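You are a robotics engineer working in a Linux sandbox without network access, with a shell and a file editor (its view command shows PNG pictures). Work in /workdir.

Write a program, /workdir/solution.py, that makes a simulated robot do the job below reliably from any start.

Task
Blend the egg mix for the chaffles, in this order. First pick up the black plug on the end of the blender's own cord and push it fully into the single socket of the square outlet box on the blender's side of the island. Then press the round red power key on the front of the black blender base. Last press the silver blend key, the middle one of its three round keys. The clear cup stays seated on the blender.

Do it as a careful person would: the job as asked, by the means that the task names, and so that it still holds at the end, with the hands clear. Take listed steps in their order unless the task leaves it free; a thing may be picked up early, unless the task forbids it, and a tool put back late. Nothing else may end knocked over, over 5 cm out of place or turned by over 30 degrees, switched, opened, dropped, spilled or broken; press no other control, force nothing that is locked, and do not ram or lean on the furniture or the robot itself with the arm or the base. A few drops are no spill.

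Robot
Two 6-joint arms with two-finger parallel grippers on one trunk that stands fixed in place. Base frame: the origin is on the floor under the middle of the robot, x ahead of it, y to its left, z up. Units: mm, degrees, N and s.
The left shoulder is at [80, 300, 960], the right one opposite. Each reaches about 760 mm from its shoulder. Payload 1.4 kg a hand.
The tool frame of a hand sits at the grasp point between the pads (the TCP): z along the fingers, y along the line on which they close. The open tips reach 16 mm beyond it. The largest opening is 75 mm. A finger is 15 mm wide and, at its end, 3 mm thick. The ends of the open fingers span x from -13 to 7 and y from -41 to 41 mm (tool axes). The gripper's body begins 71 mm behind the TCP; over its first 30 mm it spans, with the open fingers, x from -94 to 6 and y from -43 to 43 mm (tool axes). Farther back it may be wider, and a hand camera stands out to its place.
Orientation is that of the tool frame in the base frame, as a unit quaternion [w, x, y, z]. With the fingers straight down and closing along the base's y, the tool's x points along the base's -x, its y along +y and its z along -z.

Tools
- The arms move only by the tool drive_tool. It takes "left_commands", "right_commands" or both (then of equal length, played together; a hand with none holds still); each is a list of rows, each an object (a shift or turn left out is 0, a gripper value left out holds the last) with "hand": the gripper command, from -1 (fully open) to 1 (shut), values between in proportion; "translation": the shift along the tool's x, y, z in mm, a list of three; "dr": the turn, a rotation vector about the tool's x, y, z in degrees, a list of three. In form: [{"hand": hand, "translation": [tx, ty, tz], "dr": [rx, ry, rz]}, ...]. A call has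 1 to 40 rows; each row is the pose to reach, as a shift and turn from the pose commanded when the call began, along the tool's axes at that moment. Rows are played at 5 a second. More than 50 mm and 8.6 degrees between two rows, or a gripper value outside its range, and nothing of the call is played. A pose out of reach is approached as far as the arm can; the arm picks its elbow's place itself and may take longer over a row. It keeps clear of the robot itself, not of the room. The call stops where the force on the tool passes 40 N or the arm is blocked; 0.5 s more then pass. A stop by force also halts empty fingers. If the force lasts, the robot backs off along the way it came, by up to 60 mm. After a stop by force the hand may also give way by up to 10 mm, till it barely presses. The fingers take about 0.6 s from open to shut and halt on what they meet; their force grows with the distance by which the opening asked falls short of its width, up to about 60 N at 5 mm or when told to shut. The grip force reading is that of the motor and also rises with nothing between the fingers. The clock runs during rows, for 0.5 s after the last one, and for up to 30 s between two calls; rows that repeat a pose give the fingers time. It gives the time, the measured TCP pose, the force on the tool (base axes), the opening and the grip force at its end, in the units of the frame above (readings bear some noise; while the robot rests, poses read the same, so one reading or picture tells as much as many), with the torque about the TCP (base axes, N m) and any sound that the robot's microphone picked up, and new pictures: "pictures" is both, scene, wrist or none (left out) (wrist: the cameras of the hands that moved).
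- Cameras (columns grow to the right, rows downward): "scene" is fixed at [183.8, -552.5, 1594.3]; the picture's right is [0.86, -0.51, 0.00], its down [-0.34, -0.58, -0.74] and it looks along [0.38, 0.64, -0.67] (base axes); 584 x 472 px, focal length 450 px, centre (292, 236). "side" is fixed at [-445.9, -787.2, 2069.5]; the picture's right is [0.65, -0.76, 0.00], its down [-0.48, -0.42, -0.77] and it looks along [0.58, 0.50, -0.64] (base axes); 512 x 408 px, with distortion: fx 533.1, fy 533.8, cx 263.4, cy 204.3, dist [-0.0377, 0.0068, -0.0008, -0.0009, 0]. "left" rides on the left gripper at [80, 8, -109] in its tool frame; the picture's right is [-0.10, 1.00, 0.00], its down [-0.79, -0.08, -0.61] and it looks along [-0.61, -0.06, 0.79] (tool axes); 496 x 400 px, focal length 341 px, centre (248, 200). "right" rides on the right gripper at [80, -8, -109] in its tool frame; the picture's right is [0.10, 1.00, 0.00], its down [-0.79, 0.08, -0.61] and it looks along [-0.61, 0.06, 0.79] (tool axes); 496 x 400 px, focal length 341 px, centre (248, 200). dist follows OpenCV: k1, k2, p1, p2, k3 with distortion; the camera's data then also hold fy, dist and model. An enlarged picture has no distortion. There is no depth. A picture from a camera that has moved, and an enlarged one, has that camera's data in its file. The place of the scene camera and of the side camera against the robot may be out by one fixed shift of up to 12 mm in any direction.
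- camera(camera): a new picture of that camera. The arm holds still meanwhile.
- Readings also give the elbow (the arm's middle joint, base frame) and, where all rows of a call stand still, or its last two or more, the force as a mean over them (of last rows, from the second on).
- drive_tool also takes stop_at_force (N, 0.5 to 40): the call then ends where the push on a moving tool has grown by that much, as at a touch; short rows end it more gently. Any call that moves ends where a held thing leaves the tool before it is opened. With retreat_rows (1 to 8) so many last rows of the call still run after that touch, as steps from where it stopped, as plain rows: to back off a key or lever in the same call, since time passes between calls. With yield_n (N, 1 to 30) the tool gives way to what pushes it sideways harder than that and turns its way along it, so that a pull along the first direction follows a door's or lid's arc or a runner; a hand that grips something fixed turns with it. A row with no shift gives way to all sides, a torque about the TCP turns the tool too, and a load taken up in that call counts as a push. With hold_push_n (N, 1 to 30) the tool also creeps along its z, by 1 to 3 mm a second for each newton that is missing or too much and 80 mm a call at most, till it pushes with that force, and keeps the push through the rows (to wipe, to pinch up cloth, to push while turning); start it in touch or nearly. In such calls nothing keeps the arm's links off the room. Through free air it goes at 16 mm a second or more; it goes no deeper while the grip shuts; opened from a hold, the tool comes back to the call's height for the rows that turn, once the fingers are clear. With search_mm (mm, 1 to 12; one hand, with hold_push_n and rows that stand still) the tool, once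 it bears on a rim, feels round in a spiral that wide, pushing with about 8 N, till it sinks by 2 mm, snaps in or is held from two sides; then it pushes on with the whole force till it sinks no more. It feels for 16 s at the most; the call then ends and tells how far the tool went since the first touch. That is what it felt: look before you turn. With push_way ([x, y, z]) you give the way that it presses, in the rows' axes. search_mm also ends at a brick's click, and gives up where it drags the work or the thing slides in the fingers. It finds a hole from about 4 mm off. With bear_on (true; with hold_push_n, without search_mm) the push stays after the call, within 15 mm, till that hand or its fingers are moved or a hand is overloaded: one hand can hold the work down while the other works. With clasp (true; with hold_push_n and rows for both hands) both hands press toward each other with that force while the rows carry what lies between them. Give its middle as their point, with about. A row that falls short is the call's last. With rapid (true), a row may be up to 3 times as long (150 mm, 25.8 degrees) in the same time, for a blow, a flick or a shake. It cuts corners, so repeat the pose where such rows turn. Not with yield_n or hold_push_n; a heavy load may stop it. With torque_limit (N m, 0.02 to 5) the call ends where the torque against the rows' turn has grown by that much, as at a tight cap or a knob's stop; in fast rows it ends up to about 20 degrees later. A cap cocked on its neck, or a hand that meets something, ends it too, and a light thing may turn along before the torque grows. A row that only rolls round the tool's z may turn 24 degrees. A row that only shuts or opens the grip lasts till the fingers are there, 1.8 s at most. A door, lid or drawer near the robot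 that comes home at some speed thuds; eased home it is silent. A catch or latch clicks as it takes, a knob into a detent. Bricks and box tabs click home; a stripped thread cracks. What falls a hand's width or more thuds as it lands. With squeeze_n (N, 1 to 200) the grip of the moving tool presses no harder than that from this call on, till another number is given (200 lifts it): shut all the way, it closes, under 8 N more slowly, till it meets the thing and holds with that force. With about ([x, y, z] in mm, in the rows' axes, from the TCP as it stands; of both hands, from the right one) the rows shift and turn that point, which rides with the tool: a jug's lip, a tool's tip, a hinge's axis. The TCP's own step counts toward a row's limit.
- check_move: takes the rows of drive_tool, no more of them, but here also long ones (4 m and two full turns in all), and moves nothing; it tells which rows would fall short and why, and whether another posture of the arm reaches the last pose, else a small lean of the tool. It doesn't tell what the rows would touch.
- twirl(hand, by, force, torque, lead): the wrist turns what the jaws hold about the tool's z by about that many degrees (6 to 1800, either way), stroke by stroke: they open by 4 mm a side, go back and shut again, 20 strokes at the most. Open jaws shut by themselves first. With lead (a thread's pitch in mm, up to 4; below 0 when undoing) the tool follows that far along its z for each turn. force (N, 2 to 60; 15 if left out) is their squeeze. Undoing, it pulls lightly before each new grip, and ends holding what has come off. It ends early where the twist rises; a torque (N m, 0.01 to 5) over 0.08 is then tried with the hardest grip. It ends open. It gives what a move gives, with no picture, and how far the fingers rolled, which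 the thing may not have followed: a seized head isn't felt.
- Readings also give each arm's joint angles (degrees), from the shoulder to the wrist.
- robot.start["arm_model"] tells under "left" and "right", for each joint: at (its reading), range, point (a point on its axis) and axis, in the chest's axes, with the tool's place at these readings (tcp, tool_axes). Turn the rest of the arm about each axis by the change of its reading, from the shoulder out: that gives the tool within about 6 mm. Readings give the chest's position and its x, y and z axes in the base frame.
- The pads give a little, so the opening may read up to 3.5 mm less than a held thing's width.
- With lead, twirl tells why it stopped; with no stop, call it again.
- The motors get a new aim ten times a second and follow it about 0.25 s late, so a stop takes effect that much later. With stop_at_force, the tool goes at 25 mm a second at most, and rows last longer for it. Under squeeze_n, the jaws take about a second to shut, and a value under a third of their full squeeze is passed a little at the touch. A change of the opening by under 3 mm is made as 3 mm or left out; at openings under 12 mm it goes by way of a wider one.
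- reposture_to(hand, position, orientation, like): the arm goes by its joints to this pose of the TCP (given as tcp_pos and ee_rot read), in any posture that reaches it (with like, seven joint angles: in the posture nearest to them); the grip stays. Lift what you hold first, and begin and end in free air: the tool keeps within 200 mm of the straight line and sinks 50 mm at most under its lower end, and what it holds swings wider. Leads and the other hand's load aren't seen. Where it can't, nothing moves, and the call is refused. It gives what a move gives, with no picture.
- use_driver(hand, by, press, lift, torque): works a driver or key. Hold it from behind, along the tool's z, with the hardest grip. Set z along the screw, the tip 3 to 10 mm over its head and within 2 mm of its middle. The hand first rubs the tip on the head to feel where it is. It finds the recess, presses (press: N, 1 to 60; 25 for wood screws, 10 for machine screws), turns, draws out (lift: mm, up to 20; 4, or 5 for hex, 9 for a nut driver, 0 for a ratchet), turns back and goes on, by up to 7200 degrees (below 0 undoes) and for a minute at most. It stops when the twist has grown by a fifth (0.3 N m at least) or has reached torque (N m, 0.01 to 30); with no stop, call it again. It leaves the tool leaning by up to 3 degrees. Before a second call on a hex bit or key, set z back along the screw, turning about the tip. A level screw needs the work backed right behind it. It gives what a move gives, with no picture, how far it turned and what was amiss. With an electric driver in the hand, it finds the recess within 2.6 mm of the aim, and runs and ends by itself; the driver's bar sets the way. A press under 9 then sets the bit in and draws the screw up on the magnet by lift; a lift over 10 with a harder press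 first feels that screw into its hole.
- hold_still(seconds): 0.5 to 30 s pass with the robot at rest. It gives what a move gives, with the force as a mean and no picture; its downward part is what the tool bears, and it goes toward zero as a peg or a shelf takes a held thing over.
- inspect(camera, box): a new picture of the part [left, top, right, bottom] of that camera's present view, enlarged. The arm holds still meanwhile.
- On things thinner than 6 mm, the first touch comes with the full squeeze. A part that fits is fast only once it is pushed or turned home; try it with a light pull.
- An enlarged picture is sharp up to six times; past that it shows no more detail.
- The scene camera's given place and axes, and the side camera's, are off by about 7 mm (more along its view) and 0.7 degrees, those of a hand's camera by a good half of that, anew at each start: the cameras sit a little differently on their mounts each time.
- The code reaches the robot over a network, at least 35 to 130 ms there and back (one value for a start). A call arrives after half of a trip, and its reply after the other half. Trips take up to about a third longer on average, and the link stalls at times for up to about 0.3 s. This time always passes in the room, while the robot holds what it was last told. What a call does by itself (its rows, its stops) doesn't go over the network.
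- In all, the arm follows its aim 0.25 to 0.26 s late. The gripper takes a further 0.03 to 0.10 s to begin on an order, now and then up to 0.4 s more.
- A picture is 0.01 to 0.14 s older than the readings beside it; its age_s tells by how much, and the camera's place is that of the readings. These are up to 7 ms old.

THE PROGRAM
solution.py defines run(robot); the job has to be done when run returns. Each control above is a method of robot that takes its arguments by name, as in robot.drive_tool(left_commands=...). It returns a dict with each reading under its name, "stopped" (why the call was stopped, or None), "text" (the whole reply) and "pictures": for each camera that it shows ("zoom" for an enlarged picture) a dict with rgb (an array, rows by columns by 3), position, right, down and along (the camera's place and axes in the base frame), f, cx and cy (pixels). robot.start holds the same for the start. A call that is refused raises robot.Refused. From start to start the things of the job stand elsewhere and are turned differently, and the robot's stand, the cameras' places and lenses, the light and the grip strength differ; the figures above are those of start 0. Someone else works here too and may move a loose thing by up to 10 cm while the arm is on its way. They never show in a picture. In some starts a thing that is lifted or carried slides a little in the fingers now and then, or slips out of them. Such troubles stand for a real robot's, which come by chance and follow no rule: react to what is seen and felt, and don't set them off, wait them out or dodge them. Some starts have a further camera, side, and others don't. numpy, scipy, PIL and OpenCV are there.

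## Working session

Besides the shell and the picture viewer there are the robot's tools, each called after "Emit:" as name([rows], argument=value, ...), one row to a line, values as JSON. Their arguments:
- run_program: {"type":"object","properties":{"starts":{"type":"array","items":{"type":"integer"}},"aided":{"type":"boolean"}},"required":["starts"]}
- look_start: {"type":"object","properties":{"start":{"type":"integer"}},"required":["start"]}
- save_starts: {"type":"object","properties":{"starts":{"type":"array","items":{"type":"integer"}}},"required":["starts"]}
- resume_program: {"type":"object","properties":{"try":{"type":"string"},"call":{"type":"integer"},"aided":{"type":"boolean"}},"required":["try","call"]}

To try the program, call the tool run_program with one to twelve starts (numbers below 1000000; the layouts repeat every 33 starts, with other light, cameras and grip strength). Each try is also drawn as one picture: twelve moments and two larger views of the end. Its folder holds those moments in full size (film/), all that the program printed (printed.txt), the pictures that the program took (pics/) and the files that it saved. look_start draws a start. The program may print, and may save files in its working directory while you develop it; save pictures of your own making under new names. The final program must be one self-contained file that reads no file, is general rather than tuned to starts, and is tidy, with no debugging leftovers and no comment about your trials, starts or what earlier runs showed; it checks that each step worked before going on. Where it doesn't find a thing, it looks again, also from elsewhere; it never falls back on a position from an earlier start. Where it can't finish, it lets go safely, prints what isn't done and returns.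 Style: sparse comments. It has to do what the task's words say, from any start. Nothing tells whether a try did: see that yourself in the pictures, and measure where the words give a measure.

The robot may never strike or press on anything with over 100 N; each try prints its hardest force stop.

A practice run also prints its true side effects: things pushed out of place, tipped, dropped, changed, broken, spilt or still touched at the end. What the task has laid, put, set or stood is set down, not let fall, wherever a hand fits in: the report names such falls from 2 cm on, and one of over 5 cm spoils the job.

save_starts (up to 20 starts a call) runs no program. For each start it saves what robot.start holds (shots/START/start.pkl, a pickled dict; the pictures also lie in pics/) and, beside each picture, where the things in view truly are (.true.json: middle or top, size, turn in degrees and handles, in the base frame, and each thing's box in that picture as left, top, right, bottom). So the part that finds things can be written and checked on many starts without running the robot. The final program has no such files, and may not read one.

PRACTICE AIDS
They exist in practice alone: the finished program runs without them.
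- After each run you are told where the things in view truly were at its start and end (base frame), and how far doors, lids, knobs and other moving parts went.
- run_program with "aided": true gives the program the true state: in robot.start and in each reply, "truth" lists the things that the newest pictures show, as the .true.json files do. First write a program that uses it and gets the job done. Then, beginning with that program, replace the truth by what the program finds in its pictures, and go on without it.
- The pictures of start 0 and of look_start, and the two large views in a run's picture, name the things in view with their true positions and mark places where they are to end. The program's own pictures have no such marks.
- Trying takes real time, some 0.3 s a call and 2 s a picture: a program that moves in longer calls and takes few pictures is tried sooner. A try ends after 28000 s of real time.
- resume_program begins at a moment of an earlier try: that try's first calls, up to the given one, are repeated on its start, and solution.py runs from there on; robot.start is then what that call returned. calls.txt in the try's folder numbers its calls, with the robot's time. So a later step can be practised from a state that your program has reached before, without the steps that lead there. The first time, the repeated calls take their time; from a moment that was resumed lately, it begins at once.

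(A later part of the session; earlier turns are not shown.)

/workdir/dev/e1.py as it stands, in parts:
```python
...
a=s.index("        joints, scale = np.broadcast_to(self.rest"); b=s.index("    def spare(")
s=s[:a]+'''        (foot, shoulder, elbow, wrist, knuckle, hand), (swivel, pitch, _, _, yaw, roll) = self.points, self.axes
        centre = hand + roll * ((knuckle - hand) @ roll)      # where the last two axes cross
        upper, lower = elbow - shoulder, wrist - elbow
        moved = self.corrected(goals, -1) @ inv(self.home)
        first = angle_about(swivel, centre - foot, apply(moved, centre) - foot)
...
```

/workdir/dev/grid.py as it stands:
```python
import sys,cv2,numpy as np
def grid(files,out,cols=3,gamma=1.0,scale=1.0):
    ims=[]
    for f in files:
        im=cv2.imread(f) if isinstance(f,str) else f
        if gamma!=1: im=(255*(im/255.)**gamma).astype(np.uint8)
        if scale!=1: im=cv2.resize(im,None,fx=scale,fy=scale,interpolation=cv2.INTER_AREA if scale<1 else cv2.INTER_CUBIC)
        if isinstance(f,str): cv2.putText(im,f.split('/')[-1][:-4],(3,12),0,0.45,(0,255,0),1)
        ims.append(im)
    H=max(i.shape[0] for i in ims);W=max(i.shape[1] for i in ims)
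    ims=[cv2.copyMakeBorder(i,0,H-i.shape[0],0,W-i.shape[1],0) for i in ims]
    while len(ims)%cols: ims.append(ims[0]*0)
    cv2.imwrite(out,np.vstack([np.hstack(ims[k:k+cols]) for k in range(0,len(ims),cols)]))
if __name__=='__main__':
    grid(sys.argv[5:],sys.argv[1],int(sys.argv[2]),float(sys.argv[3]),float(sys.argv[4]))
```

Emit:
run_program(starts=[55,309,328,310,301,306,311,316,318,322,326,329])

```text
start 55: the simulator could not run this start; take another

start 309: the program ran to its end; ended at 188 s after 106 calls; force stops 0; side effects: none; picture: runs/045_start309/film.png
truly, at the start (base frame, mm): blender plug middle [539.0, 109.0, 947.0], turned -48.0 degrees; socket middle [554.0, 349.0, 948.0], turned 135.0 degrees; power key middle [585.0, -51.0, 1016.0], slid to -0.0 (shut 0.0, open 2.0); blend key middle [612.0, -75.0, 1016.0], slid to -0.0 (shut 0.0, open 2.0); blender cord middle [570.0, 173.0, 936.0]; pulse key middle [639.0, -98.0, 1016.0], slid to -0.0 (shut 0.0, open 2.0); measuring jug middle [677.0, 422.0, 986.0], turned 135.0 degrees; blender base middle [669.0, -3.0, 1020.0], turned 139.0 degrees
truly, at the end (base frame, mm): blender plug middle [554.0, 349.0, 974.0], turned 135.0 degrees; socket middle [554.0, 349.0, 948.0], turned 135.0 degrees; power key middle [585.0, -51.0, 1016.0], slid to -0.0 (shut 0.0, open 2.0); blend key middle [612.0, -75.0, 1016.0], slid to -0.0 (shut 0.0, open 2.0); blender cord middle [639.0, 220.0, 948.0]; pulse key middle [639.0, -98.0, 1016.0], slid to -0.0 (shut 0.0, open 2.0); measuring jug middle [677.0, 422.0, 986.0], turned 135.0 degrees; blender lid middle [686.0, 10.0, 1107.0], turned 139.0 degrees; blender cup middle [686.0, 10.0, 1195.0], turned 139.0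 degrees; blender base middle [669.0, -3.0, 1020.0], turned 139.0 degrees
truly, parts that move: power key slides from 0 (shut) to 2 (open) mm: -0 at the start, -0 to -0 on the way, -0 at the end; blend key slides from 0 (shut) to 2 (open) mm: -0 at the start, -0 to -0 on the way, -0 at the end; pulse key slides from 0 (shut) to 2 (open) mm: -0 at the start, -0 to -0 on the way, -0 at the end

start 328: the program ran to its end; ended at 162 s after 93 calls; force stops 0; side effects: none; picture: runs/045_start328/film.png
truly, at the start (base frame, mm): blender plug middle [600.0, 103.0, 947.0], turned -131.0 degrees; socket middle [589.0, 313.0, 948.0], turned 135.0 degrees; power key middle [620.0, -86.0, 1016.0], slid to -0.0 (shut 0.0, open 2.0); blend key middle [647.0, -110.0, 1016.0], slid to -0.0 (shut 0.0, open 2.0); blender cord middle [671.0, 127.0, 937.0]; measuring jug middle [712.0, 387.0, 986.0], turned 135.0 degrees; pulse key middle [674.0, -134.0, 1016.0], slid to -0.0 (shut 0.0, open 2.0); blender base middle [704.0, -38.0, 1020.0], turned 139.0 degrees
truly, at the end (base frame, mm): blender plug middle [589.0, 313.0, 974.0], turned 135.0 degrees; socket middle [589.0, 313.0, 948.0], turned 135.0 degrees; power key middle [620.0, -86.0, 1016.0], slid to -0.0 (shut 0.0, open 2.0); blend key middle [647.0, -110.0, 1016.0], slid to -0.0 (shut 0.0, open 2.0); pulse key middle [674.0, -134.0, 1016.0], slid to -0.0 (shut 0.0, open 2.0); blender cord middle [669.0, 188.0, 945.0]; measuring jug middle [712.0, 387.0, 986.0], turned 135.0 degrees; blender base middle [704.0, -38.0, 1020.0], turned 139.0 degrees; blender lid middle [721.0, -25.0, 1107.0], turned 139.0 degrees; blender cup middle [721.0, -25.0, 1195.0], turned 139.0 degrees
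truly, parts that move: power key slides from 0 (shut) to 2 (open) mm: -0 at the start, -0 to -0 on the way, -0 at the end; blend key slides from 0 (shut) to 2 (open) mm: -0 at the start, -0 to -0 on the way, -0 at the end; pulse key slides from 0 (shut) to 2 (open) mm: -0 at the start, -0 to -0 on the way, -0 at the end

start 310: the program ran to its end; ended at 278 s after 167 calls; force stops 1, the hardest at 40 N; side effects: none; picture: runs/045_start310/film.png
truly, at the start (base frame, mm): blender plug middle [669.0, 80.0, 947.0], turned -31.0 degrees; socket middle [660.0, 313.0, 948.0], turned 135.0 degrees; power key middle [691.0, -86.0, 1016.0], slid to -0.0 (shut 0.0, open 2.0); blend key middle [718.0, -110.0, 1016.0], slid to -0.0 (shut 0.0, open 2.0); blender cord middle [685.0, 137.0, 936.0]; pulse key middle [745.0, -134.0, 1016.0], slid to -0.0 (shut 0.0, open 2.0); measuring jug middle [783.0, 387.0, 986.0], turned 135.0 degrees
truly, at the end (base frame, mm): blender plug middle [660.0, 314.0, 974.0], turned 135.0 degrees; socket middle [660.0, 313.0, 948.0], turned 135.0 degrees; power key middle [691.0, -86.0, 1016.0], slid to -0.0 (shut 0.0, open 2.0); blend key middle [718.0, -110.0, 1016.0], slid to -0.0 (shut 0.0, open 2.0); pulse key middle [745.0, -134.0, 1016.0], slid to -0.0 (shut 0.0, open 2.0); blender cord middle [747.0, 187.0, 953.0]; measuring jug middle [783.0, 387.0, 986.0], turned 135.0 degrees
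truly, parts that move: power key slides from 0 (shut) to 2 (open) mm: -0 at the start, -0 to -0 on the way, -0 at the end; blend key slides from 0 (shut) to 2 (open) mm: -0 at the start, -0 to -0 on the way, -0 at the end; pulse key slides from 0 (shut) to 2 (open) mm: -0 at the start, -0 to -0 on the way, -0 at the end

start 301: the program ran to its end; ended at 190 s after 116 calls; force stops 0; side effects: none; picture: runs/045_start301/film.png
truly, at the start (base frame, mm): blender plug middle [606.0, 109.0, 947.0], turned -68.0 degrees; socket middle [589.0, 313.0, 948.0], turned 135.0 degrees; power key middle [620.0, -86.0, 1016.0], slid to -0.0 (shut 0.0, open 2.0); blend key middle [647.0, -110.0, 1016.0], slid to -0.0 (shut 0.0, open 2.0); blender cord middle [653.0, 143.0, 937.0]; measuring jug middle [712.0, 387.0, 986.0], turned 135.0 degrees; pulse key middle [674.0, -134.0, 1016.0], slid to -0.0 (shut 0.0, open 2.0); blender base middle [704.0, -38.0, 1020.0], turned 139.0 degrees
truly, at the end (base frame, mm): blender plug middle [589.0, 313.0, 974.0], turned 135.0 degrees; socket middle [589.0, 313.0, 948.0], turned 135.0 degrees; power key middle [620.0, -86.0, 1016.0], slid to -0.0 (shut 0.0, open 2.0); blend key middle [647.0, -110.0, 1016.0], slid to -0.0 (shut 0.0, open 2.0); blender cord middle [679.0, 182.0, 955.0]; pulse key middle [674.0, -134.0, 1016.0], slid to -0.0 (shut 0.0, open 2.0); measuring jug middle [712.0, 387.0, 986.0], turned 135.0 degrees; blender base middle [704.0, -38.0, 1020.0], turned 139.0 degrees; blender lid middle [721.0, -25.0, 1107.0], turned 139.0 degrees
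truly, parts that move: power key slides from 0 (shut) to 2 (open) mm: -0 at the start, -0 to -0 on the way, -0 at the end; blend key slides from 0 (shut) to 2 (open) mm: -0 at the start, -0 to -0 on the way, -0 at the end; pulse key slides from 0 (shut) to 2 (open) mm: -0 at the start, -0 to -0 on the way, -0 at the end

start 306: the program ran to its end; ended at 201 s after 116 calls; force stops 0; side effects: none; picture: runs/045_start306/film.png
truly, at the start (base frame, mm): blender plug middle [655.0, 96.0, 948.0], turned -114.0 degrees; socket middle [589.0, 313.0, 948.0], turned 135.0 degrees; power key middle [620.0, -86.0, 1016.0], slid to -0.0 (shut 0.0, open 2.0); blend key middle [647.0, -110.0, 1016.0], slid to -0.0 (shut 0.0, open 2.0); measuring jug middle [712.0, 387.0, 986.0], turned 135.0 degrees; blender cord middle [691.0, 126.0, 937.0]; pulse key middle [674.0, -134.0, 1016.0], slid to -0.0 (shut 0.0, open 2.0); blender base middle [704.0, -38.0, 1020.0], turned 139.0 degrees
truly, at the end (base frame, mm): blender plug middle [589.0, 314.0, 974.0], turned 135.0 degrees; socket middle [589.0, 313.0, 948.0], turned 135.0 degrees; power key middle [620.0, -86.0, 1016.0], slid to -0.0 (shut 0.0, open 2.0); blend key middle [647.0, -110.0, 1016.0], slid to -0.0 (shut 0.0, open 2.0); pulse key middle [674.0, -134.0, 1016.0], slid to -0.0 (shut 0.0, open 2.0); blender cord middle [674.0, 190.0, 951.0]; measuring jug middle [712.0, 387.0, 986.0], turned 135.0 degrees; blender base middle [704.0, -38.0, 1020.0], turned 139.0 degrees; blender lid middle [721.0, -25.0, 1107.0], turned 139.0 degrees; blender cup middle [721.0, -25.0, 1195.0], turned 139.0 degrees
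truly, parts that move: power key slides from 0 (shut) to 2 (open) mm: -0 at the start, -0 to -0 on the way, -0 at the end; blend key slides from 0 (shut) to 2 (open) mm: -0 at the start, -0 to -0 on the way, -0 at the end; pulse key slides from 0 (shut) to 2 (open) mm: -0 at the start, -0 to -0 on the way, -0 at the end

start 311: the program ran to its end; ended at 320 s after 171 calls; force stops 0; side effects: none; picture: runs/045_start311/film.png
truly, at the start (base frame, mm): blender plug middle [628.0, 71.0, 947.0], turned -147.0 degrees; socket middle [589.0, 313.0, 948.0], turned 135.0 degrees; power key middle [620.0, -86.0, 1016.0], slid to -0.0 (shut 0.0, open 2.0); blend key middle [647.0, -110.0, 1016.0], slid to -0.0 (shut 0.0, open 2.0); blender cord middle [678.0, 114.0, 936.0]; measuring jug middle [712.0, 387.0, 986.0], turned 135.0 degrees; pulse key middle [674.0, -134.0, 1016.0], slid to -0.0 (shut 0.0, open 2.0); blender base middle [704.0, -38.0, 1020.0], turned 139.0 degrees
truly, at the end (base frame, mm): blender plug middle [589.0, 313.0, 974.0], turned 135.0 degrees; socket middle [589.0, 313.0, 948.0], turned 135.0 degrees; power key middle [620.0, -86.0, 1016.0], slid to -0.0 (shut 0.0, open 2.0); blend key middle [647.0, -110.0, 1016.0], slid to -0.0 (shut 0.0, open 2.0); pulse key middle [674.0, -134.0, 1016.0], slid to -0.0 (shut 0.0, open 2.0); blender cord middle [666.0, 193.0, 943.0]; measuring jug middle [712.0, 387.0, 986.0], turned 135.0 degrees; blender lid middle [721.0, -25.0, 1107.0], turned 139.0 degrees; blender base middle [704.0, -38.0, 1020.0], turned 139.0 degrees; blender cup middle [721.0, -25.0, 1195.0], turned 139.0 degrees
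truly, parts that move: power key slides from 0 (shut) to 2 (open) mm: -0 at the start, -0 to -0 on the way, -0 at the end; blend key slides from 0 (shut) to 2 (open) mm: -0 at the start, -0 to -0 on the way, -0 at the end; pulse key slides from 0 (shut) to 2 (open) mm: -0 at the start, -0 to -0 on the way, -0 at the end

start 316: the program ran to its end; ended at 134 s after 83 calls; force stops 0; side effects: none; picture: runs/045_start316/film.png
truly, at the start (base frame, mm): blender plug middle [612.0, 116.0, 947.0], turned 82.0 degrees; socket middle [624.0, 349.0, 948.0], turned 135.0 degrees; power key middle [655.0, -51.0, 1016.0], slid to -0.0 (shut 0.0, open 2.0); blend key middle [682.0, -75.0, 1016.0], slid to -0.0 (shut 0.0, open 2.0); blender cord middle [685.0, 134.0, 938.0]; measuring jug middle [747.0, 422.0, 986.0], turned 135.0 degrees; pulse key middle [710.0, -98.0, 1016.0], slid to -0.0 (shut 0.0, open 2.0)
truly, at the end (base frame, mm): blender plug middle [624.0, 349.0, 974.0], turned 135.0 degrees; socket middle [624.0, 349.0, 948.0], turned 135.0 degrees; power key middle [655.0, -51.0, 1016.0], slid to -0.0 (shut 0.0, open 2.0); blend key middle [682.0, -75.0, 1016.0], slid to -0.0 (shut 0.0, open 2.0); blender cord middle [692.0, 217.0, 946.0]; pulse key middle [710.0, -98.0, 1016.0], slid to -0.0 (shut 0.0, open 2.0); measuring jug middle [747.0, 422.0, 986.0], turned 135.0 degrees
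truly, parts that move: power key slides from 0 (shut) to 2 (open) mm: -0 at the start, -0 to -0 on the way, -0 at the end; blend key slides from 0 (shut) to 2 (open) mm: -0 at the start, -0 to -0 on the way, -0 at the end; pulse key slides from 0 (shut) to 2 (open) mm: -0 at the start, -0 to -0 on the way, -0 at the end

start 318: the program ran to its end; ended at 140 s after 85 calls; force stops 1, the hardest at 40 N; side effects: none; picture: runs/045_start318/film.png
truly, at the start (base frame, mm): blender plug middle [616.0, 100.0, 947.0], turned -180.0 degrees; socket middle [554.0, 278.0, 948.0], turned 135.0 degrees; power key middle [585.0, -122.0, 1016.0], slid to -0.0 (shut 0.0, open 2.0); blend key middle [612.0, -145.0, 1016.0], slid to -0.0 (shut 0.0, open 2.0); pulse key middle [639.0, -169.0, 1016.0], slid to -0.0 (shut 0.0, open 2.0); blender base middle [669.0, -74.0, 1020.0], turned 139.0 degrees; measuring jug middle [677.0, 351.0, 986.0], turned 135.0 degrees; blender cord middle [666.0, 94.0, 936.0]; blender lid middle [686.0, -60.0, 1107.0], turned 139.0 degrees
truly, at the end (base frame, mm): blender plug middle [554.0, 278.0, 974.0], turned 135.0 degrees; socket middle [554.0, 278.0, 948.0], turned 135.0 degrees; power key middle [585.0, -122.0, 1016.0], slid to -0.0 (shut 0.0, open 2.0); blend key middle [612.0, -145.0, 1016.0], slid to -0.0 (shut 0.0, open 2.0); pulse key middle [639.0, -169.0, 1016.0], slid to -0.0 (shut 0.0, open 2.0); blender cord middle [625.0, 167.0, 943.0]; measuring jug middle [677.0, 351.0, 986.0], turned 135.0 degrees; blender base middle [669.0, -74.0, 1020.0], turned 139.0 degrees; blender lid middle [686.0, -60.0, 1107.0], turned 139.0 degrees; blender cup middle [686.0, -60.0, 1195.0], turned 139.0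 degrees
truly, parts that move: power key slides from 0 (shut) to 2 (open) mm: -0 at the start, -0 to -0 on the way, -0 at the end; blend key slides from 0 (shut) to 2 (open) mm: -0 at the start, -0 to -0 on the way, -0 at the end; pulse key slides from 0 (shut) to 2 (open) mm: -0 at the start, -0 to -0 on the way, -0 at the end

start 322: the program ran to its end; ended at 654 s after 468 calls; force stops 0; side effects: none; picture: runs/045_start322/film.png
truly, at the start (base frame, mm): blender plug middle [593.0, 109.0, 947.0], turned 145.0 degrees; socket middle [589.0, 384.0, 948.0], turned 135.0 degrees; power key middle [620.0, -16.0, 1016.0], slid to -0.0 (shut 0.0, open 2.0); blend key middle [647.0, -39.0, 1016.0], slid to -0.0 (shut 0.0, open 2.0); blender cord middle [660.0, 162.0, 936.0]; measuring jug middle [712.0, 457.0, 986.0], turned 135.0 degrees; pulse key middle [674.0, -63.0, 1016.0], slid to -0.0 (shut 0.0, open 2.0); blender base middle [704.0, 32.0, 1020.0], turned 139.0 degrees
truly, at the end (base frame, mm): blender plug middle [589.0, 384.0, 974.0], turned 135.0 degrees; socket middle [589.0, 384.0, 948.0], turned 135.0 degrees; power key middle [620.0, -16.0, 1016.0], slid to -0.0 (shut 0.0, open 2.0); blend key middle [647.0, -39.0, 1016.0], slid to -0.0 (shut 0.0, open 2.0); blender cord middle [670.0, 250.0, 947.0]; pulse key middle [674.0, -63.0, 1016.0], slid to -0.0 (shut 0.0, open 2.0); measuring jug middle [712.0, 457.0, 986.0], turned 135.0 degrees; blender lid middle [721.0, 46.0, 1107.0], turned 139.0 degrees; blender cup middle [721.0, 46.0, 1195.0], turned 139.0 degrees; blender base middle [704.0, 32.0, 1020.0], turned 139.0 degrees
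truly, parts that move: power key slides from 0 (shut) to 2 (open) mm: -0 at the start, -0 to -0 on the way, -0 at the end; blend key slides from 0 (shut) to 2 (open) mm: -0 at the start, -0 to -0 on the way, -0 at the end; pulse key slides from 0 (shut) to 2 (open) mm: -0 at the start, -0 to -0 on the way, -0 at the end

start 326: the program ran to its end; ended at 139 s after 78 calls; force stops 0; side effects: none; picture: runs/045_start326/film.png
truly, at the start (base frame, mm): blender plug middle [588.0, 89.0, 947.0], turned 104.0 degrees; socket middle [589.0, 313.0, 948.0], turned 135.0 degrees; power key middle [620.0, -86.0, 1016.0], slid to -0.0 (shut 0.0, open 2.0); blend key middle [647.0, -110.0, 1016.0], slid to -0.0 (shut 0.0, open 2.0); blender cord middle [660.0, 104.0, 935.0]; measuring jug middle [712.0, 387.0, 986.0], turned 135.0 degrees; pulse key middle [674.0, -134.0, 1016.0], slid to -0.0 (shut 0.0, open 2.0); blender base middle [704.0, -38.0, 1020.0], turned 139.0 degrees
truly, at the end (base frame, mm): blender plug middle [589.0, 313.0, 974.0], turned 135.0 degrees; socket middle [589.0, 313.0, 948.0], turned 135.0 degrees; power key middle [620.0, -86.0, 1016.0], slid to -0.0 (shut 0.0, open 2.0); blend key middle [647.0, -110.0, 1016.0], slid to -0.0 (shut 0.0, open 2.0); pulse key middle [674.0, -134.0, 1016.0], slid to -0.0 (shut 0.0, open 2.0); blender cord middle [659.0, 187.0, 944.0]; measuring jug middle [712.0, 387.0, 986.0], turned 135.0 degrees; blender base middle [704.0, -38.0, 1020.0], turned 139.0 degrees; blender lid middle [721.0, -25.0, 1107.0], turned 139.0 degrees; blender cup middle [721.0, -25.0, 1195.0], turned 139.0 degrees
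truly, parts that move: power key slides from 0 (shut) to 2 (open) mm: -0 at the start, -0 to -0 on the way, -0 at the end; blend key slides from 0 (shut) to 2 (open) mm: -0 at the start, -0 to -0 on the way, -0 at the end; pulse key slides from 0 (shut) to 2 (open) mm: -0 at the start, -0 to -0 on the way, -0 at the end

start 329: the program ran to its end; ended at 132 s after 80 calls; force stops 1, the hardest at 40 N; side effects: none; picture: runs/045_start329/film.png
truly, at the start (base frame, mm): blender plug middle [572.0, 9.0, 947.0], turned -135.0 degrees; socket middle [589.0, 313.0, 948.0], turned 135.0 degrees; power key middle [620.0, -86.0, 1016.0], slid to -0.0 (shut 0.0, open 2.0); blend key middle [647.0, -110.0, 1016.0], slid to -0.0 (shut 0.0, open 2.0); blender cord middle [627.0, 100.0, 937.0]; measuring jug middle [712.0, 387.0, 986.0], turned 135.0 degrees; pulse key middle [674.0, -134.0, 1016.0], slid to -0.0 (shut 0.0, open 2.0); blender base middle [704.0, -38.0, 1020.0], turned 139.0 degrees
truly, at the end (base frame, mm): blender plug middle [589.0, 314.0, 974.0], turned 135.0 degrees; socket middle [589.0, 313.0, 948.0], turned 135.0 degrees; power key middle [620.0, -86.0, 1016.0], slid to -0.0 (shut 0.0, open 2.0); blend key middle [647.0, -110.0, 1016.0], slid to -0.0 (shut 0.0, open 2.0); blender cord middle [668.0, 181.0, 944.0]; pulse key middle [674.0, -134.0, 1016.0], slid to -0.0 (shut 0.0, open 2.0); measuring jug middle [712.0, 387.0, 986.0], turned 135.0 degrees; blender base middle [704.0, -38.0, 1020.0], turned 139.0 degrees; blender lid middle [721.0, -25.0, 1107.0], turned 139.0 degrees
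truly, parts that move: power key slides from 0 (shut) to 2 (open) mm: -0 at the start, -0 to -0 on the way, -0 at the end; blend key slides from 0 (shut) to 2 (open) mm: -0 at the start, -0 to -0 on the way, -0 at the end; pulse key slides from 0 (shut) to 2 (open) mm: -0 at the start, -0 to -0 on the way, -0 at the end
```

```bash
cd /workdir; for d in runs/045_*; do echo "$d: printed=[$(cat $d/printed.txt 2>/dev/null | head -3)] $(ls $d/pics/*.png 2>/dev/null | tail -1)"; done; ls runs/045_start309 runs/045_start309/film; tail -22 runs/045_start309/calls.txt | cut -c1-200
cat > dev/ends.py <<'E'
import sys,glob,cv2,numpy as np
run=sys.argv[1]; tiles=[]
for d in sorted(glob.glob(f'/workdir/runs/{run}_start*')):
    p=sorted(glob.glob(d+'/pics/*zoom*.png'))
    if not p: continue
    im=cv2.resize(cv2.imread(p[-1]),(310,250),interpolation=cv2.INTER_AREA)
    cv2.putText(im,d.split('start')[-1],(4,20),0,0.7,(0,255,255),2); tiles.append(im)
while len(tiles)%4: tiles.append(np.zeros_like(tiles[0]))
cv2.imwrite('/workdir/view/a.png',np.vstack([np.hstack(tiles[i:i+4]) for i in range(0,len(tiles),4)]))
E
python dev/ends.py 045
```

```text
runs/045_start301: printed=[] runs/045_start301/pics/139_zoom.png
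runs/045_start306: printed=[] runs/045_start306/pics/141_zoom.png
runs/045_start309: printed=[] runs/045_start309/pics/129_zoom.png
runs/045_start310: printed=[] runs/045_start310/pics/198_zoom.png
runs/045_start311: printed=[] runs/045_start311/pics/203_zoom.png
runs/045_start316: printed=[] runs/045_start316/pics/101_zoom.png
runs/045_start318: printed=[] runs/045_start318/pics/103_zoom.png
runs/045_start322: printed=[] runs/045_start322/pics/514_zoom.png
runs/045_start326: printed=[] runs/045_start326/pics/096_zoom.png
runs/045_start328: printed=[] runs/045_start328/pics/115_zoom.png
runs/045_start329: printed=[] runs/045_start329/pics/098_zoom.png
runs/045_start309:
calls.txt
film
film.png
pics
printed.txt
solution.py

runs/045_start309/film:
00_0s.png
01_13s.png
02_34s.png
03_46s.png
04_60s.png
05_72s.png
06_92s.png
07_106s.png
08_124s.png
09_141s.png
10_169s.png
11_188s.png
85 153.9 s inspect
86 157.2 s drive_tool
87 157.2 s inspect
88 159.2 s drive_tool
89 159.3 s inspect
90 160.9 s drive_tool
91 162.1 s drive_tool
92 163.3 s drive_tool
93 163.3 s inspect
94 168.8 s drive_tool
95 170.2 s drive_tool
96 170.2 s inspect
97 170.3 s inspect
98 172.8 s drive_tool
99 172.9 s inspect
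100 174.5 s drive_tool
101 175.7 s drive_tool
102 175.8 s inspect
103 181.9 s drive_tool
104 184.3 s drive_tool
105 184.3 s inspect
106 188.2 s drive_tool
```

View /workdir/view/a.png

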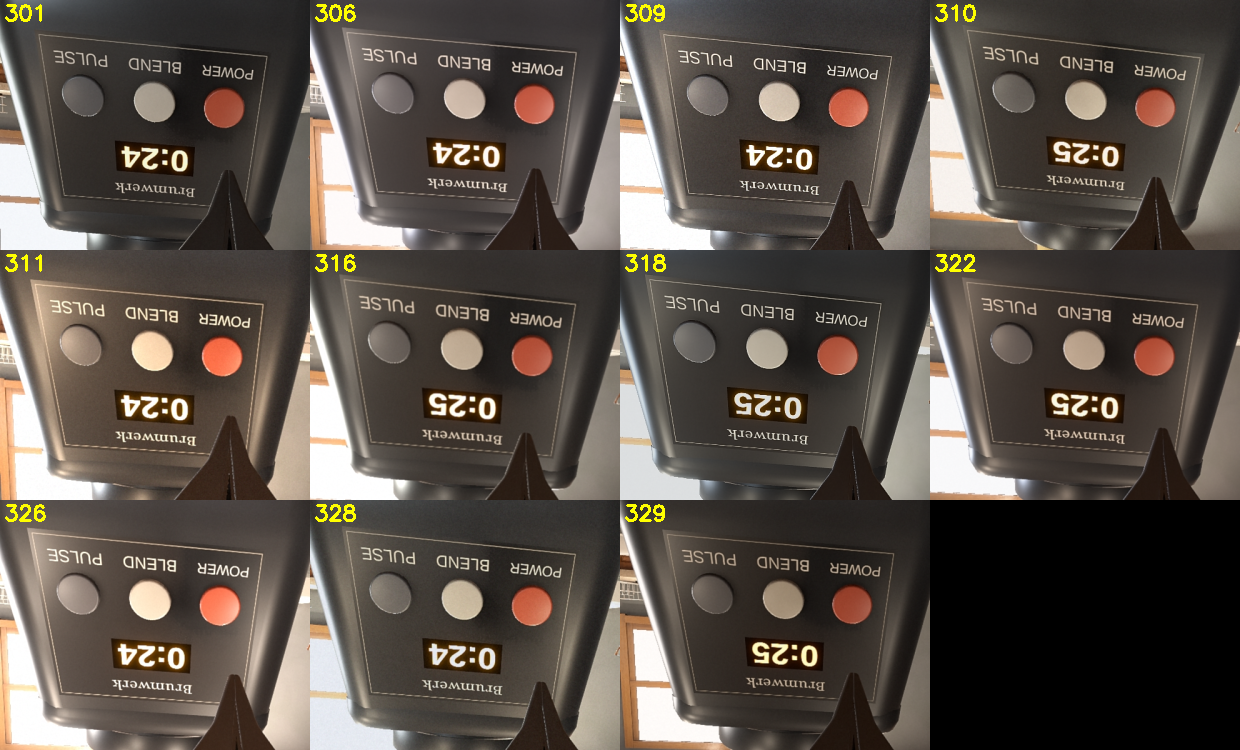

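View /workdir/runs/045_start322/film.png

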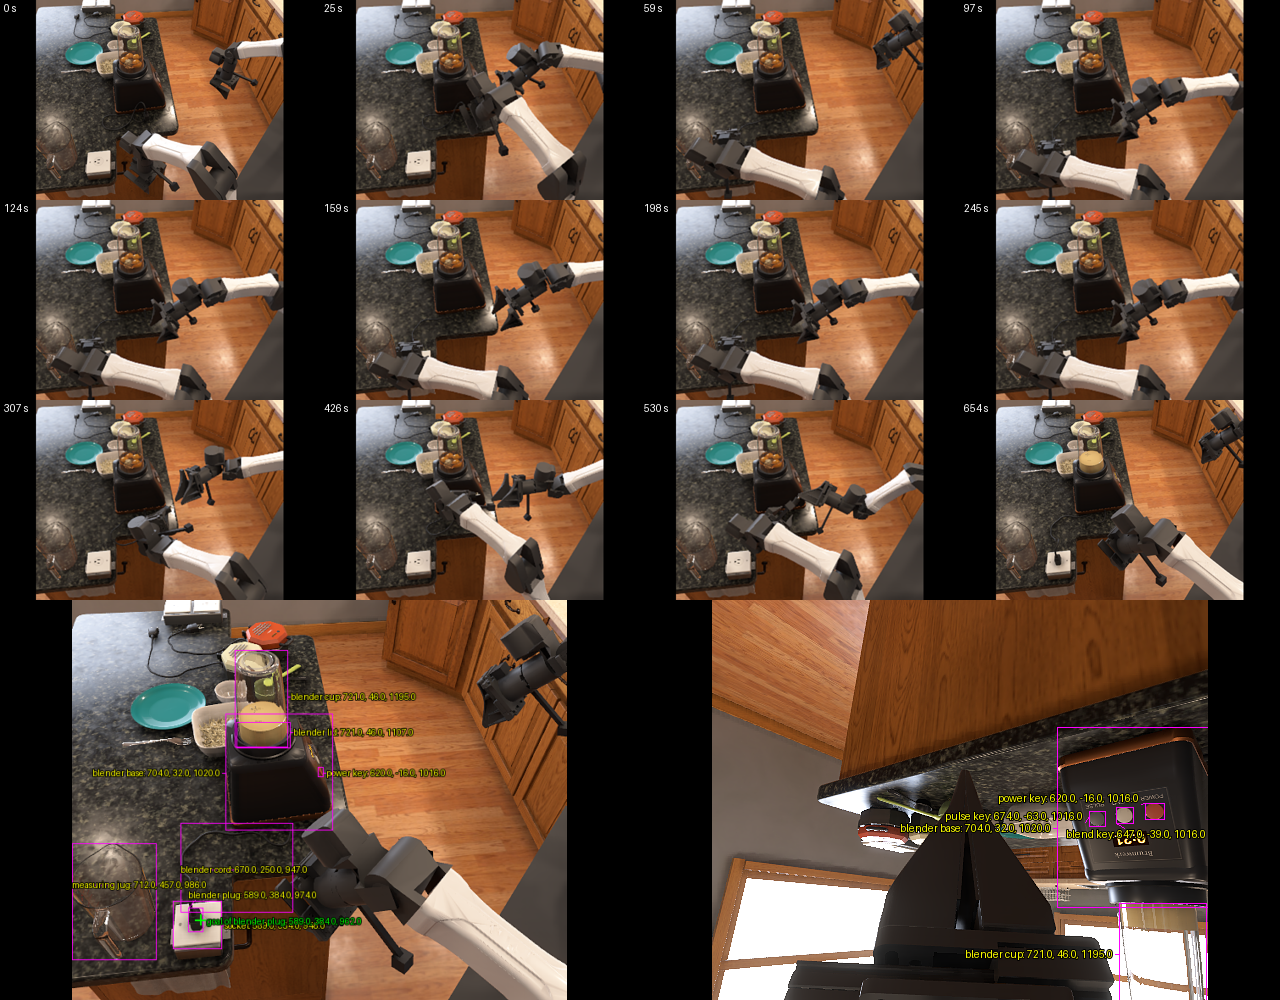

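```bash
cd /workdir; cp solution.py dev/solution_v2_built.py; cat dev/sh.py; cat dev/core.py; cat dev/one.sh; cat dev/sm.sh
```

```text
# sh.py run:start:i,j,k-l ...   montage of kept views
import sys; sys.path.insert(0,'/workdir/dev')
from core import *
from grid import grid
ims=[]; k=.62; cols=6
for a in sys.argv[1:]:
    if a.startswith('k='): k=float(a[2:]); cols=int(1860/(496*k)); continue
    r,n,idx=a.split(':'); K=[x for x in pickle.load(open(f'/workdir/runs/{r}_start{n}/kept.pkl','rb')) if 'plug' in x]
    for part in idx.split(','):
        lo,_,hi=part.partition('-')
        for i in range(int(lo),int(hi or lo)+1):
            if i>=len(K): break
            x=K[i]; v=fat(x['view']); v.hiders=[]
            items=[(PLUG,x['plug'])] if not x['items'] else list(zip([PLUG,SOCKET] if len(x['items'])==2 else [SOCKET if x['tag'].startswith('sock') else PANEL],x['items']))
            im=draw(v,items,k=k)[::-1,::-1].copy(); cv2.putText(im,f"{n}#{i} {x['tag'][:18]}",(2,12),0,.42,(0,255,255),1); ims.append(im)
grid(ims,'/workdir/view/a.png',cols)
import glob as _g, time as _t
_t0=_t.time()
def dbg(*a):
    import numpy as np
    print(*[round(float(x),2) if isinstance(x,(float,np.floating)) else x for x in a],file=DBGF,flush=True)
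import sys; DBGF=sys.stdout
for _f in sorted(_g.glob('/workdir/src/*.py')): exec(compile(open(_f).read(),_f,'exec'))
np.set_printoptions(precision=1,suppress=True,linewidth=200)
import json,pickle
def pic(f):
    p=json.load(open(f[:-3]+'json')); p={k:np.array(v) for k,v in p.items()}; p['rgb']=cv2.imread(f)[:,:,::-1].copy(); return p
def draw(v,items,k=1,gamma=.7,crop=None):
    im=(255*(v.rgb[:,:,::-1]/255.)**gamma).astype(np.uint8)
    if k!=1: im=cv2.resize(im,None,fx=k,fy=k,interpolation=cv2.INTER_CUBIC if k>1 else cv2.INTER_AREA)
    im=np.ascontiguousarray(im)
    for (sh,T),c in zip(items,[(0,255,0),(0,0,255),(255,255,0),(255,0,255),(0,255,255)]*9):
        P=apply(T,sh.outline(apply(inv(T),v.eye))[0]); s=v.shows(P) if not any(sh is h[0] for h in v.hiders) else np.ones(len(P),bool)
        for u in (v.project(P[s])+.5)*k-.5: cv2.circle(im,(int(round(u[0])),int(round(u[1]))),0 if k<2 else 1,c,-1)
    if crop:
        sh,T=items[0]; u=(v.project(apply(T,sh.middle))+.5)*k
        im=cv2.getRectSubPix(im,crop,(float(round(u[0]))+.5,float(round(u[1]))+.5))
    return im
def slim(v): return dict(rgb=v.rgb,f=v.f,cx=v.centre[0]+.5,cy=v.centre[1]+.5,frame=v.frame,hand=v.hiders[0][1] if v.hiders else None)
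def fat(p,w=75): return View(p,p['frame'],[(finger_shape(w,1),p['hand']),(PALM,p['hand'])] if p['hand'] is not None else [])
KEPT=[]; SHOTS=[]
def keep(tag,view,**k): KEPT.append(dict(tag=tag,view=slim(view),width=75,truth=dict(ROBOT.truth),**k))
def tr(tag,job,plug=None,view=None,items=None,pts=None):
    T=job.robot.truth; t=T.get('blender plug'); s=''
    if tag=='survey' and t:
        s=f"S {job.socket[:2,3]-T['socket']['centre'][:2]} {heading(job.socket[:3,0]):.1f} K {job.panel[:2,3]-T['blend key']['handles'][0][:2]} {heading(job.panel[:3,0]):.1f}"
    elif tag.startswith(('press','after')) and t: s=str([T[k]['now'] for k in('power key','blend key','pulse key') if k in T])
    elif tag.startswith(('panel','sock')): pass
    else:
        if plug is not None:
            c=apply(plug,Z*14.5); s=f"at {c} yaw {heading(plug[:3,0]):.0f} tilt {np.degrees(np.arccos(plug[2,2])):.0f}"
            if tag.startswith(('both','entered')): s=f"rel {apply(inv(job.socket),plug[:3,3])} yaw {heading(plug[:3,0])-heading(job.socket[:3,0]):.1f} lean {np.degrees(job.socket[:3,:3].T@plug[:3,2])[:2]}"
        if t:
            c=np.array(t['centre'])
            if tag.startswith(('both','entered')): c=rot(Z*45)@(c-T['socket']['centre']-Z*25.5)
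            s+=f" | true {c} {t['yaw']} {t['tilt']}"
            if tag.startswith('see'):
                a=job.left if 'left' in tag else job.right
                s+=f" ERR {apply(plug,Z*14.5)-c} RAW {apply(a.reading@inv(a.pose)@plug,Z*14.5)-c} {desc(a.reading)}"
    dbg(f'{job.robot.clock:.0f}s',f'#{len(SHOTS)}' if view is not None else '',tag,s)
    if view is not None:
        im=draw(view,items or [(PLUG,plug)],k=.62)
        for u in ([] if pts is None else view.project(pts)*.62): cv2.circle(im,tuple(u.round().astype(int)),1,(0,255,255),-1)
        im=im[::-1,::-1].copy(); cv2.putText(im,f'{len(SHOTS)} {tag[:24]}',(2,12),0,.42,(0,255,255),1); SHOTS.append(im)
        KEPT.append(dict(tag=tag,view=slim(view),plug=plug,items=[T_ for _,T_ in items or []],truth=dict(T),width=(job.left.width,job.right.width)))
def main(robot,body=None):
    global DBGF,ROBOT
    from rec import Rec
    from grid import grid
    DBGF=open('dbg.txt','w'); ROBOT=Rec(robot)
    try: (body or run)(ROBOT)
    finally:
        if SHOTS: grid(SHOTS[:48],'shots.png',6)
        pickle.dump(KEPT,open('kept.pkl','wb'))
        dbg('cpu',_t.process_time(),'real',_t.time()-_t0,'heard',ROBOT.heard)
def desc(T):
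    az=heading(T[:3,2]); tilt=np.degrees(np.arccos(-T[2,2])); return np.array([az,tilt,turn_of(pointing(az,tilt).T@T[:3,:3])[2]]).round()
def resumed(robot,n):
    """a Job for a resumed try of start n"""
    now=robot.start; robot.start=pickle.load(open(f'/workdir/shots/{n}/start.pkl','rb'))
    job=Job(robot)
    for a in (job.left,job.right): a.read(now); a.aim=a.reading
    return job
#!/bin/bash
# one.sh RUN : one line a start
for d in /workdir/runs/$1_start*; do echo -n "${d##*_start}: "; grep -E 'MISSED|FAILED|pushed|press|STOP|SHORT|  give|  take|entered|display|grasp|both lost' $d/dbg.txt | awk '/grasp/{g=$0; next} g!=""{split(g,a," "); printf "G(%s@%s) ", a[15],a[9]; g=""} /MISSED|FAILED/{printf "[%s] ",$0;next} /pushed/{printf "P%s:%s:%s ",$2,$3,$4;next} /press/{printf "k%s",$3; after=1; next} /STOP/{printf "%s ",(/blocked/?"s":"F40"); next} /SHORT/{printf "SHORT%s:%s ",substr($2,1,1),$4;next} /give/{printf "give ";next} /take/{printf "take ";next} /entered/{printf "e ";next} /both lost/{printf "lost ";next} /display/{last=($2<30?"D":($3>0.65?"R":"RUN")); if (after) printf "%s ",last; after=0}' | sed -E 's/(D )+/D /g; s/(R )+/R /g'; cat $d/printed.txt 2>/dev/null | head -2 | tr '\n' ' '; echo; done
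#!/bin/bash
# sm.sh run start [from] [count]
grep -E "miss|MISSED|FAILED|give|take|shut|held|grasp|STOP|SHORT|pushed|entered|press" /workdir/runs/$1_start$2/dbg.txt | cut -c1-150 | sed 's/az roll skew slant girth spare room free worth//; s/   */ /g' | awk '{ if ($1=="miss") printf "%s", $2$3" "$4" "$5; else print "\n"$0 }' | grep -v '^$' | tail -n +${3:-1} | head -${4:-40}
```

```bash
cd /workdir; cp dev/devsol.py solution.py; cat solution.py
```

```text
import sys; sys.path.insert(0,'/workdir/dev')
import core
run=core.main
```

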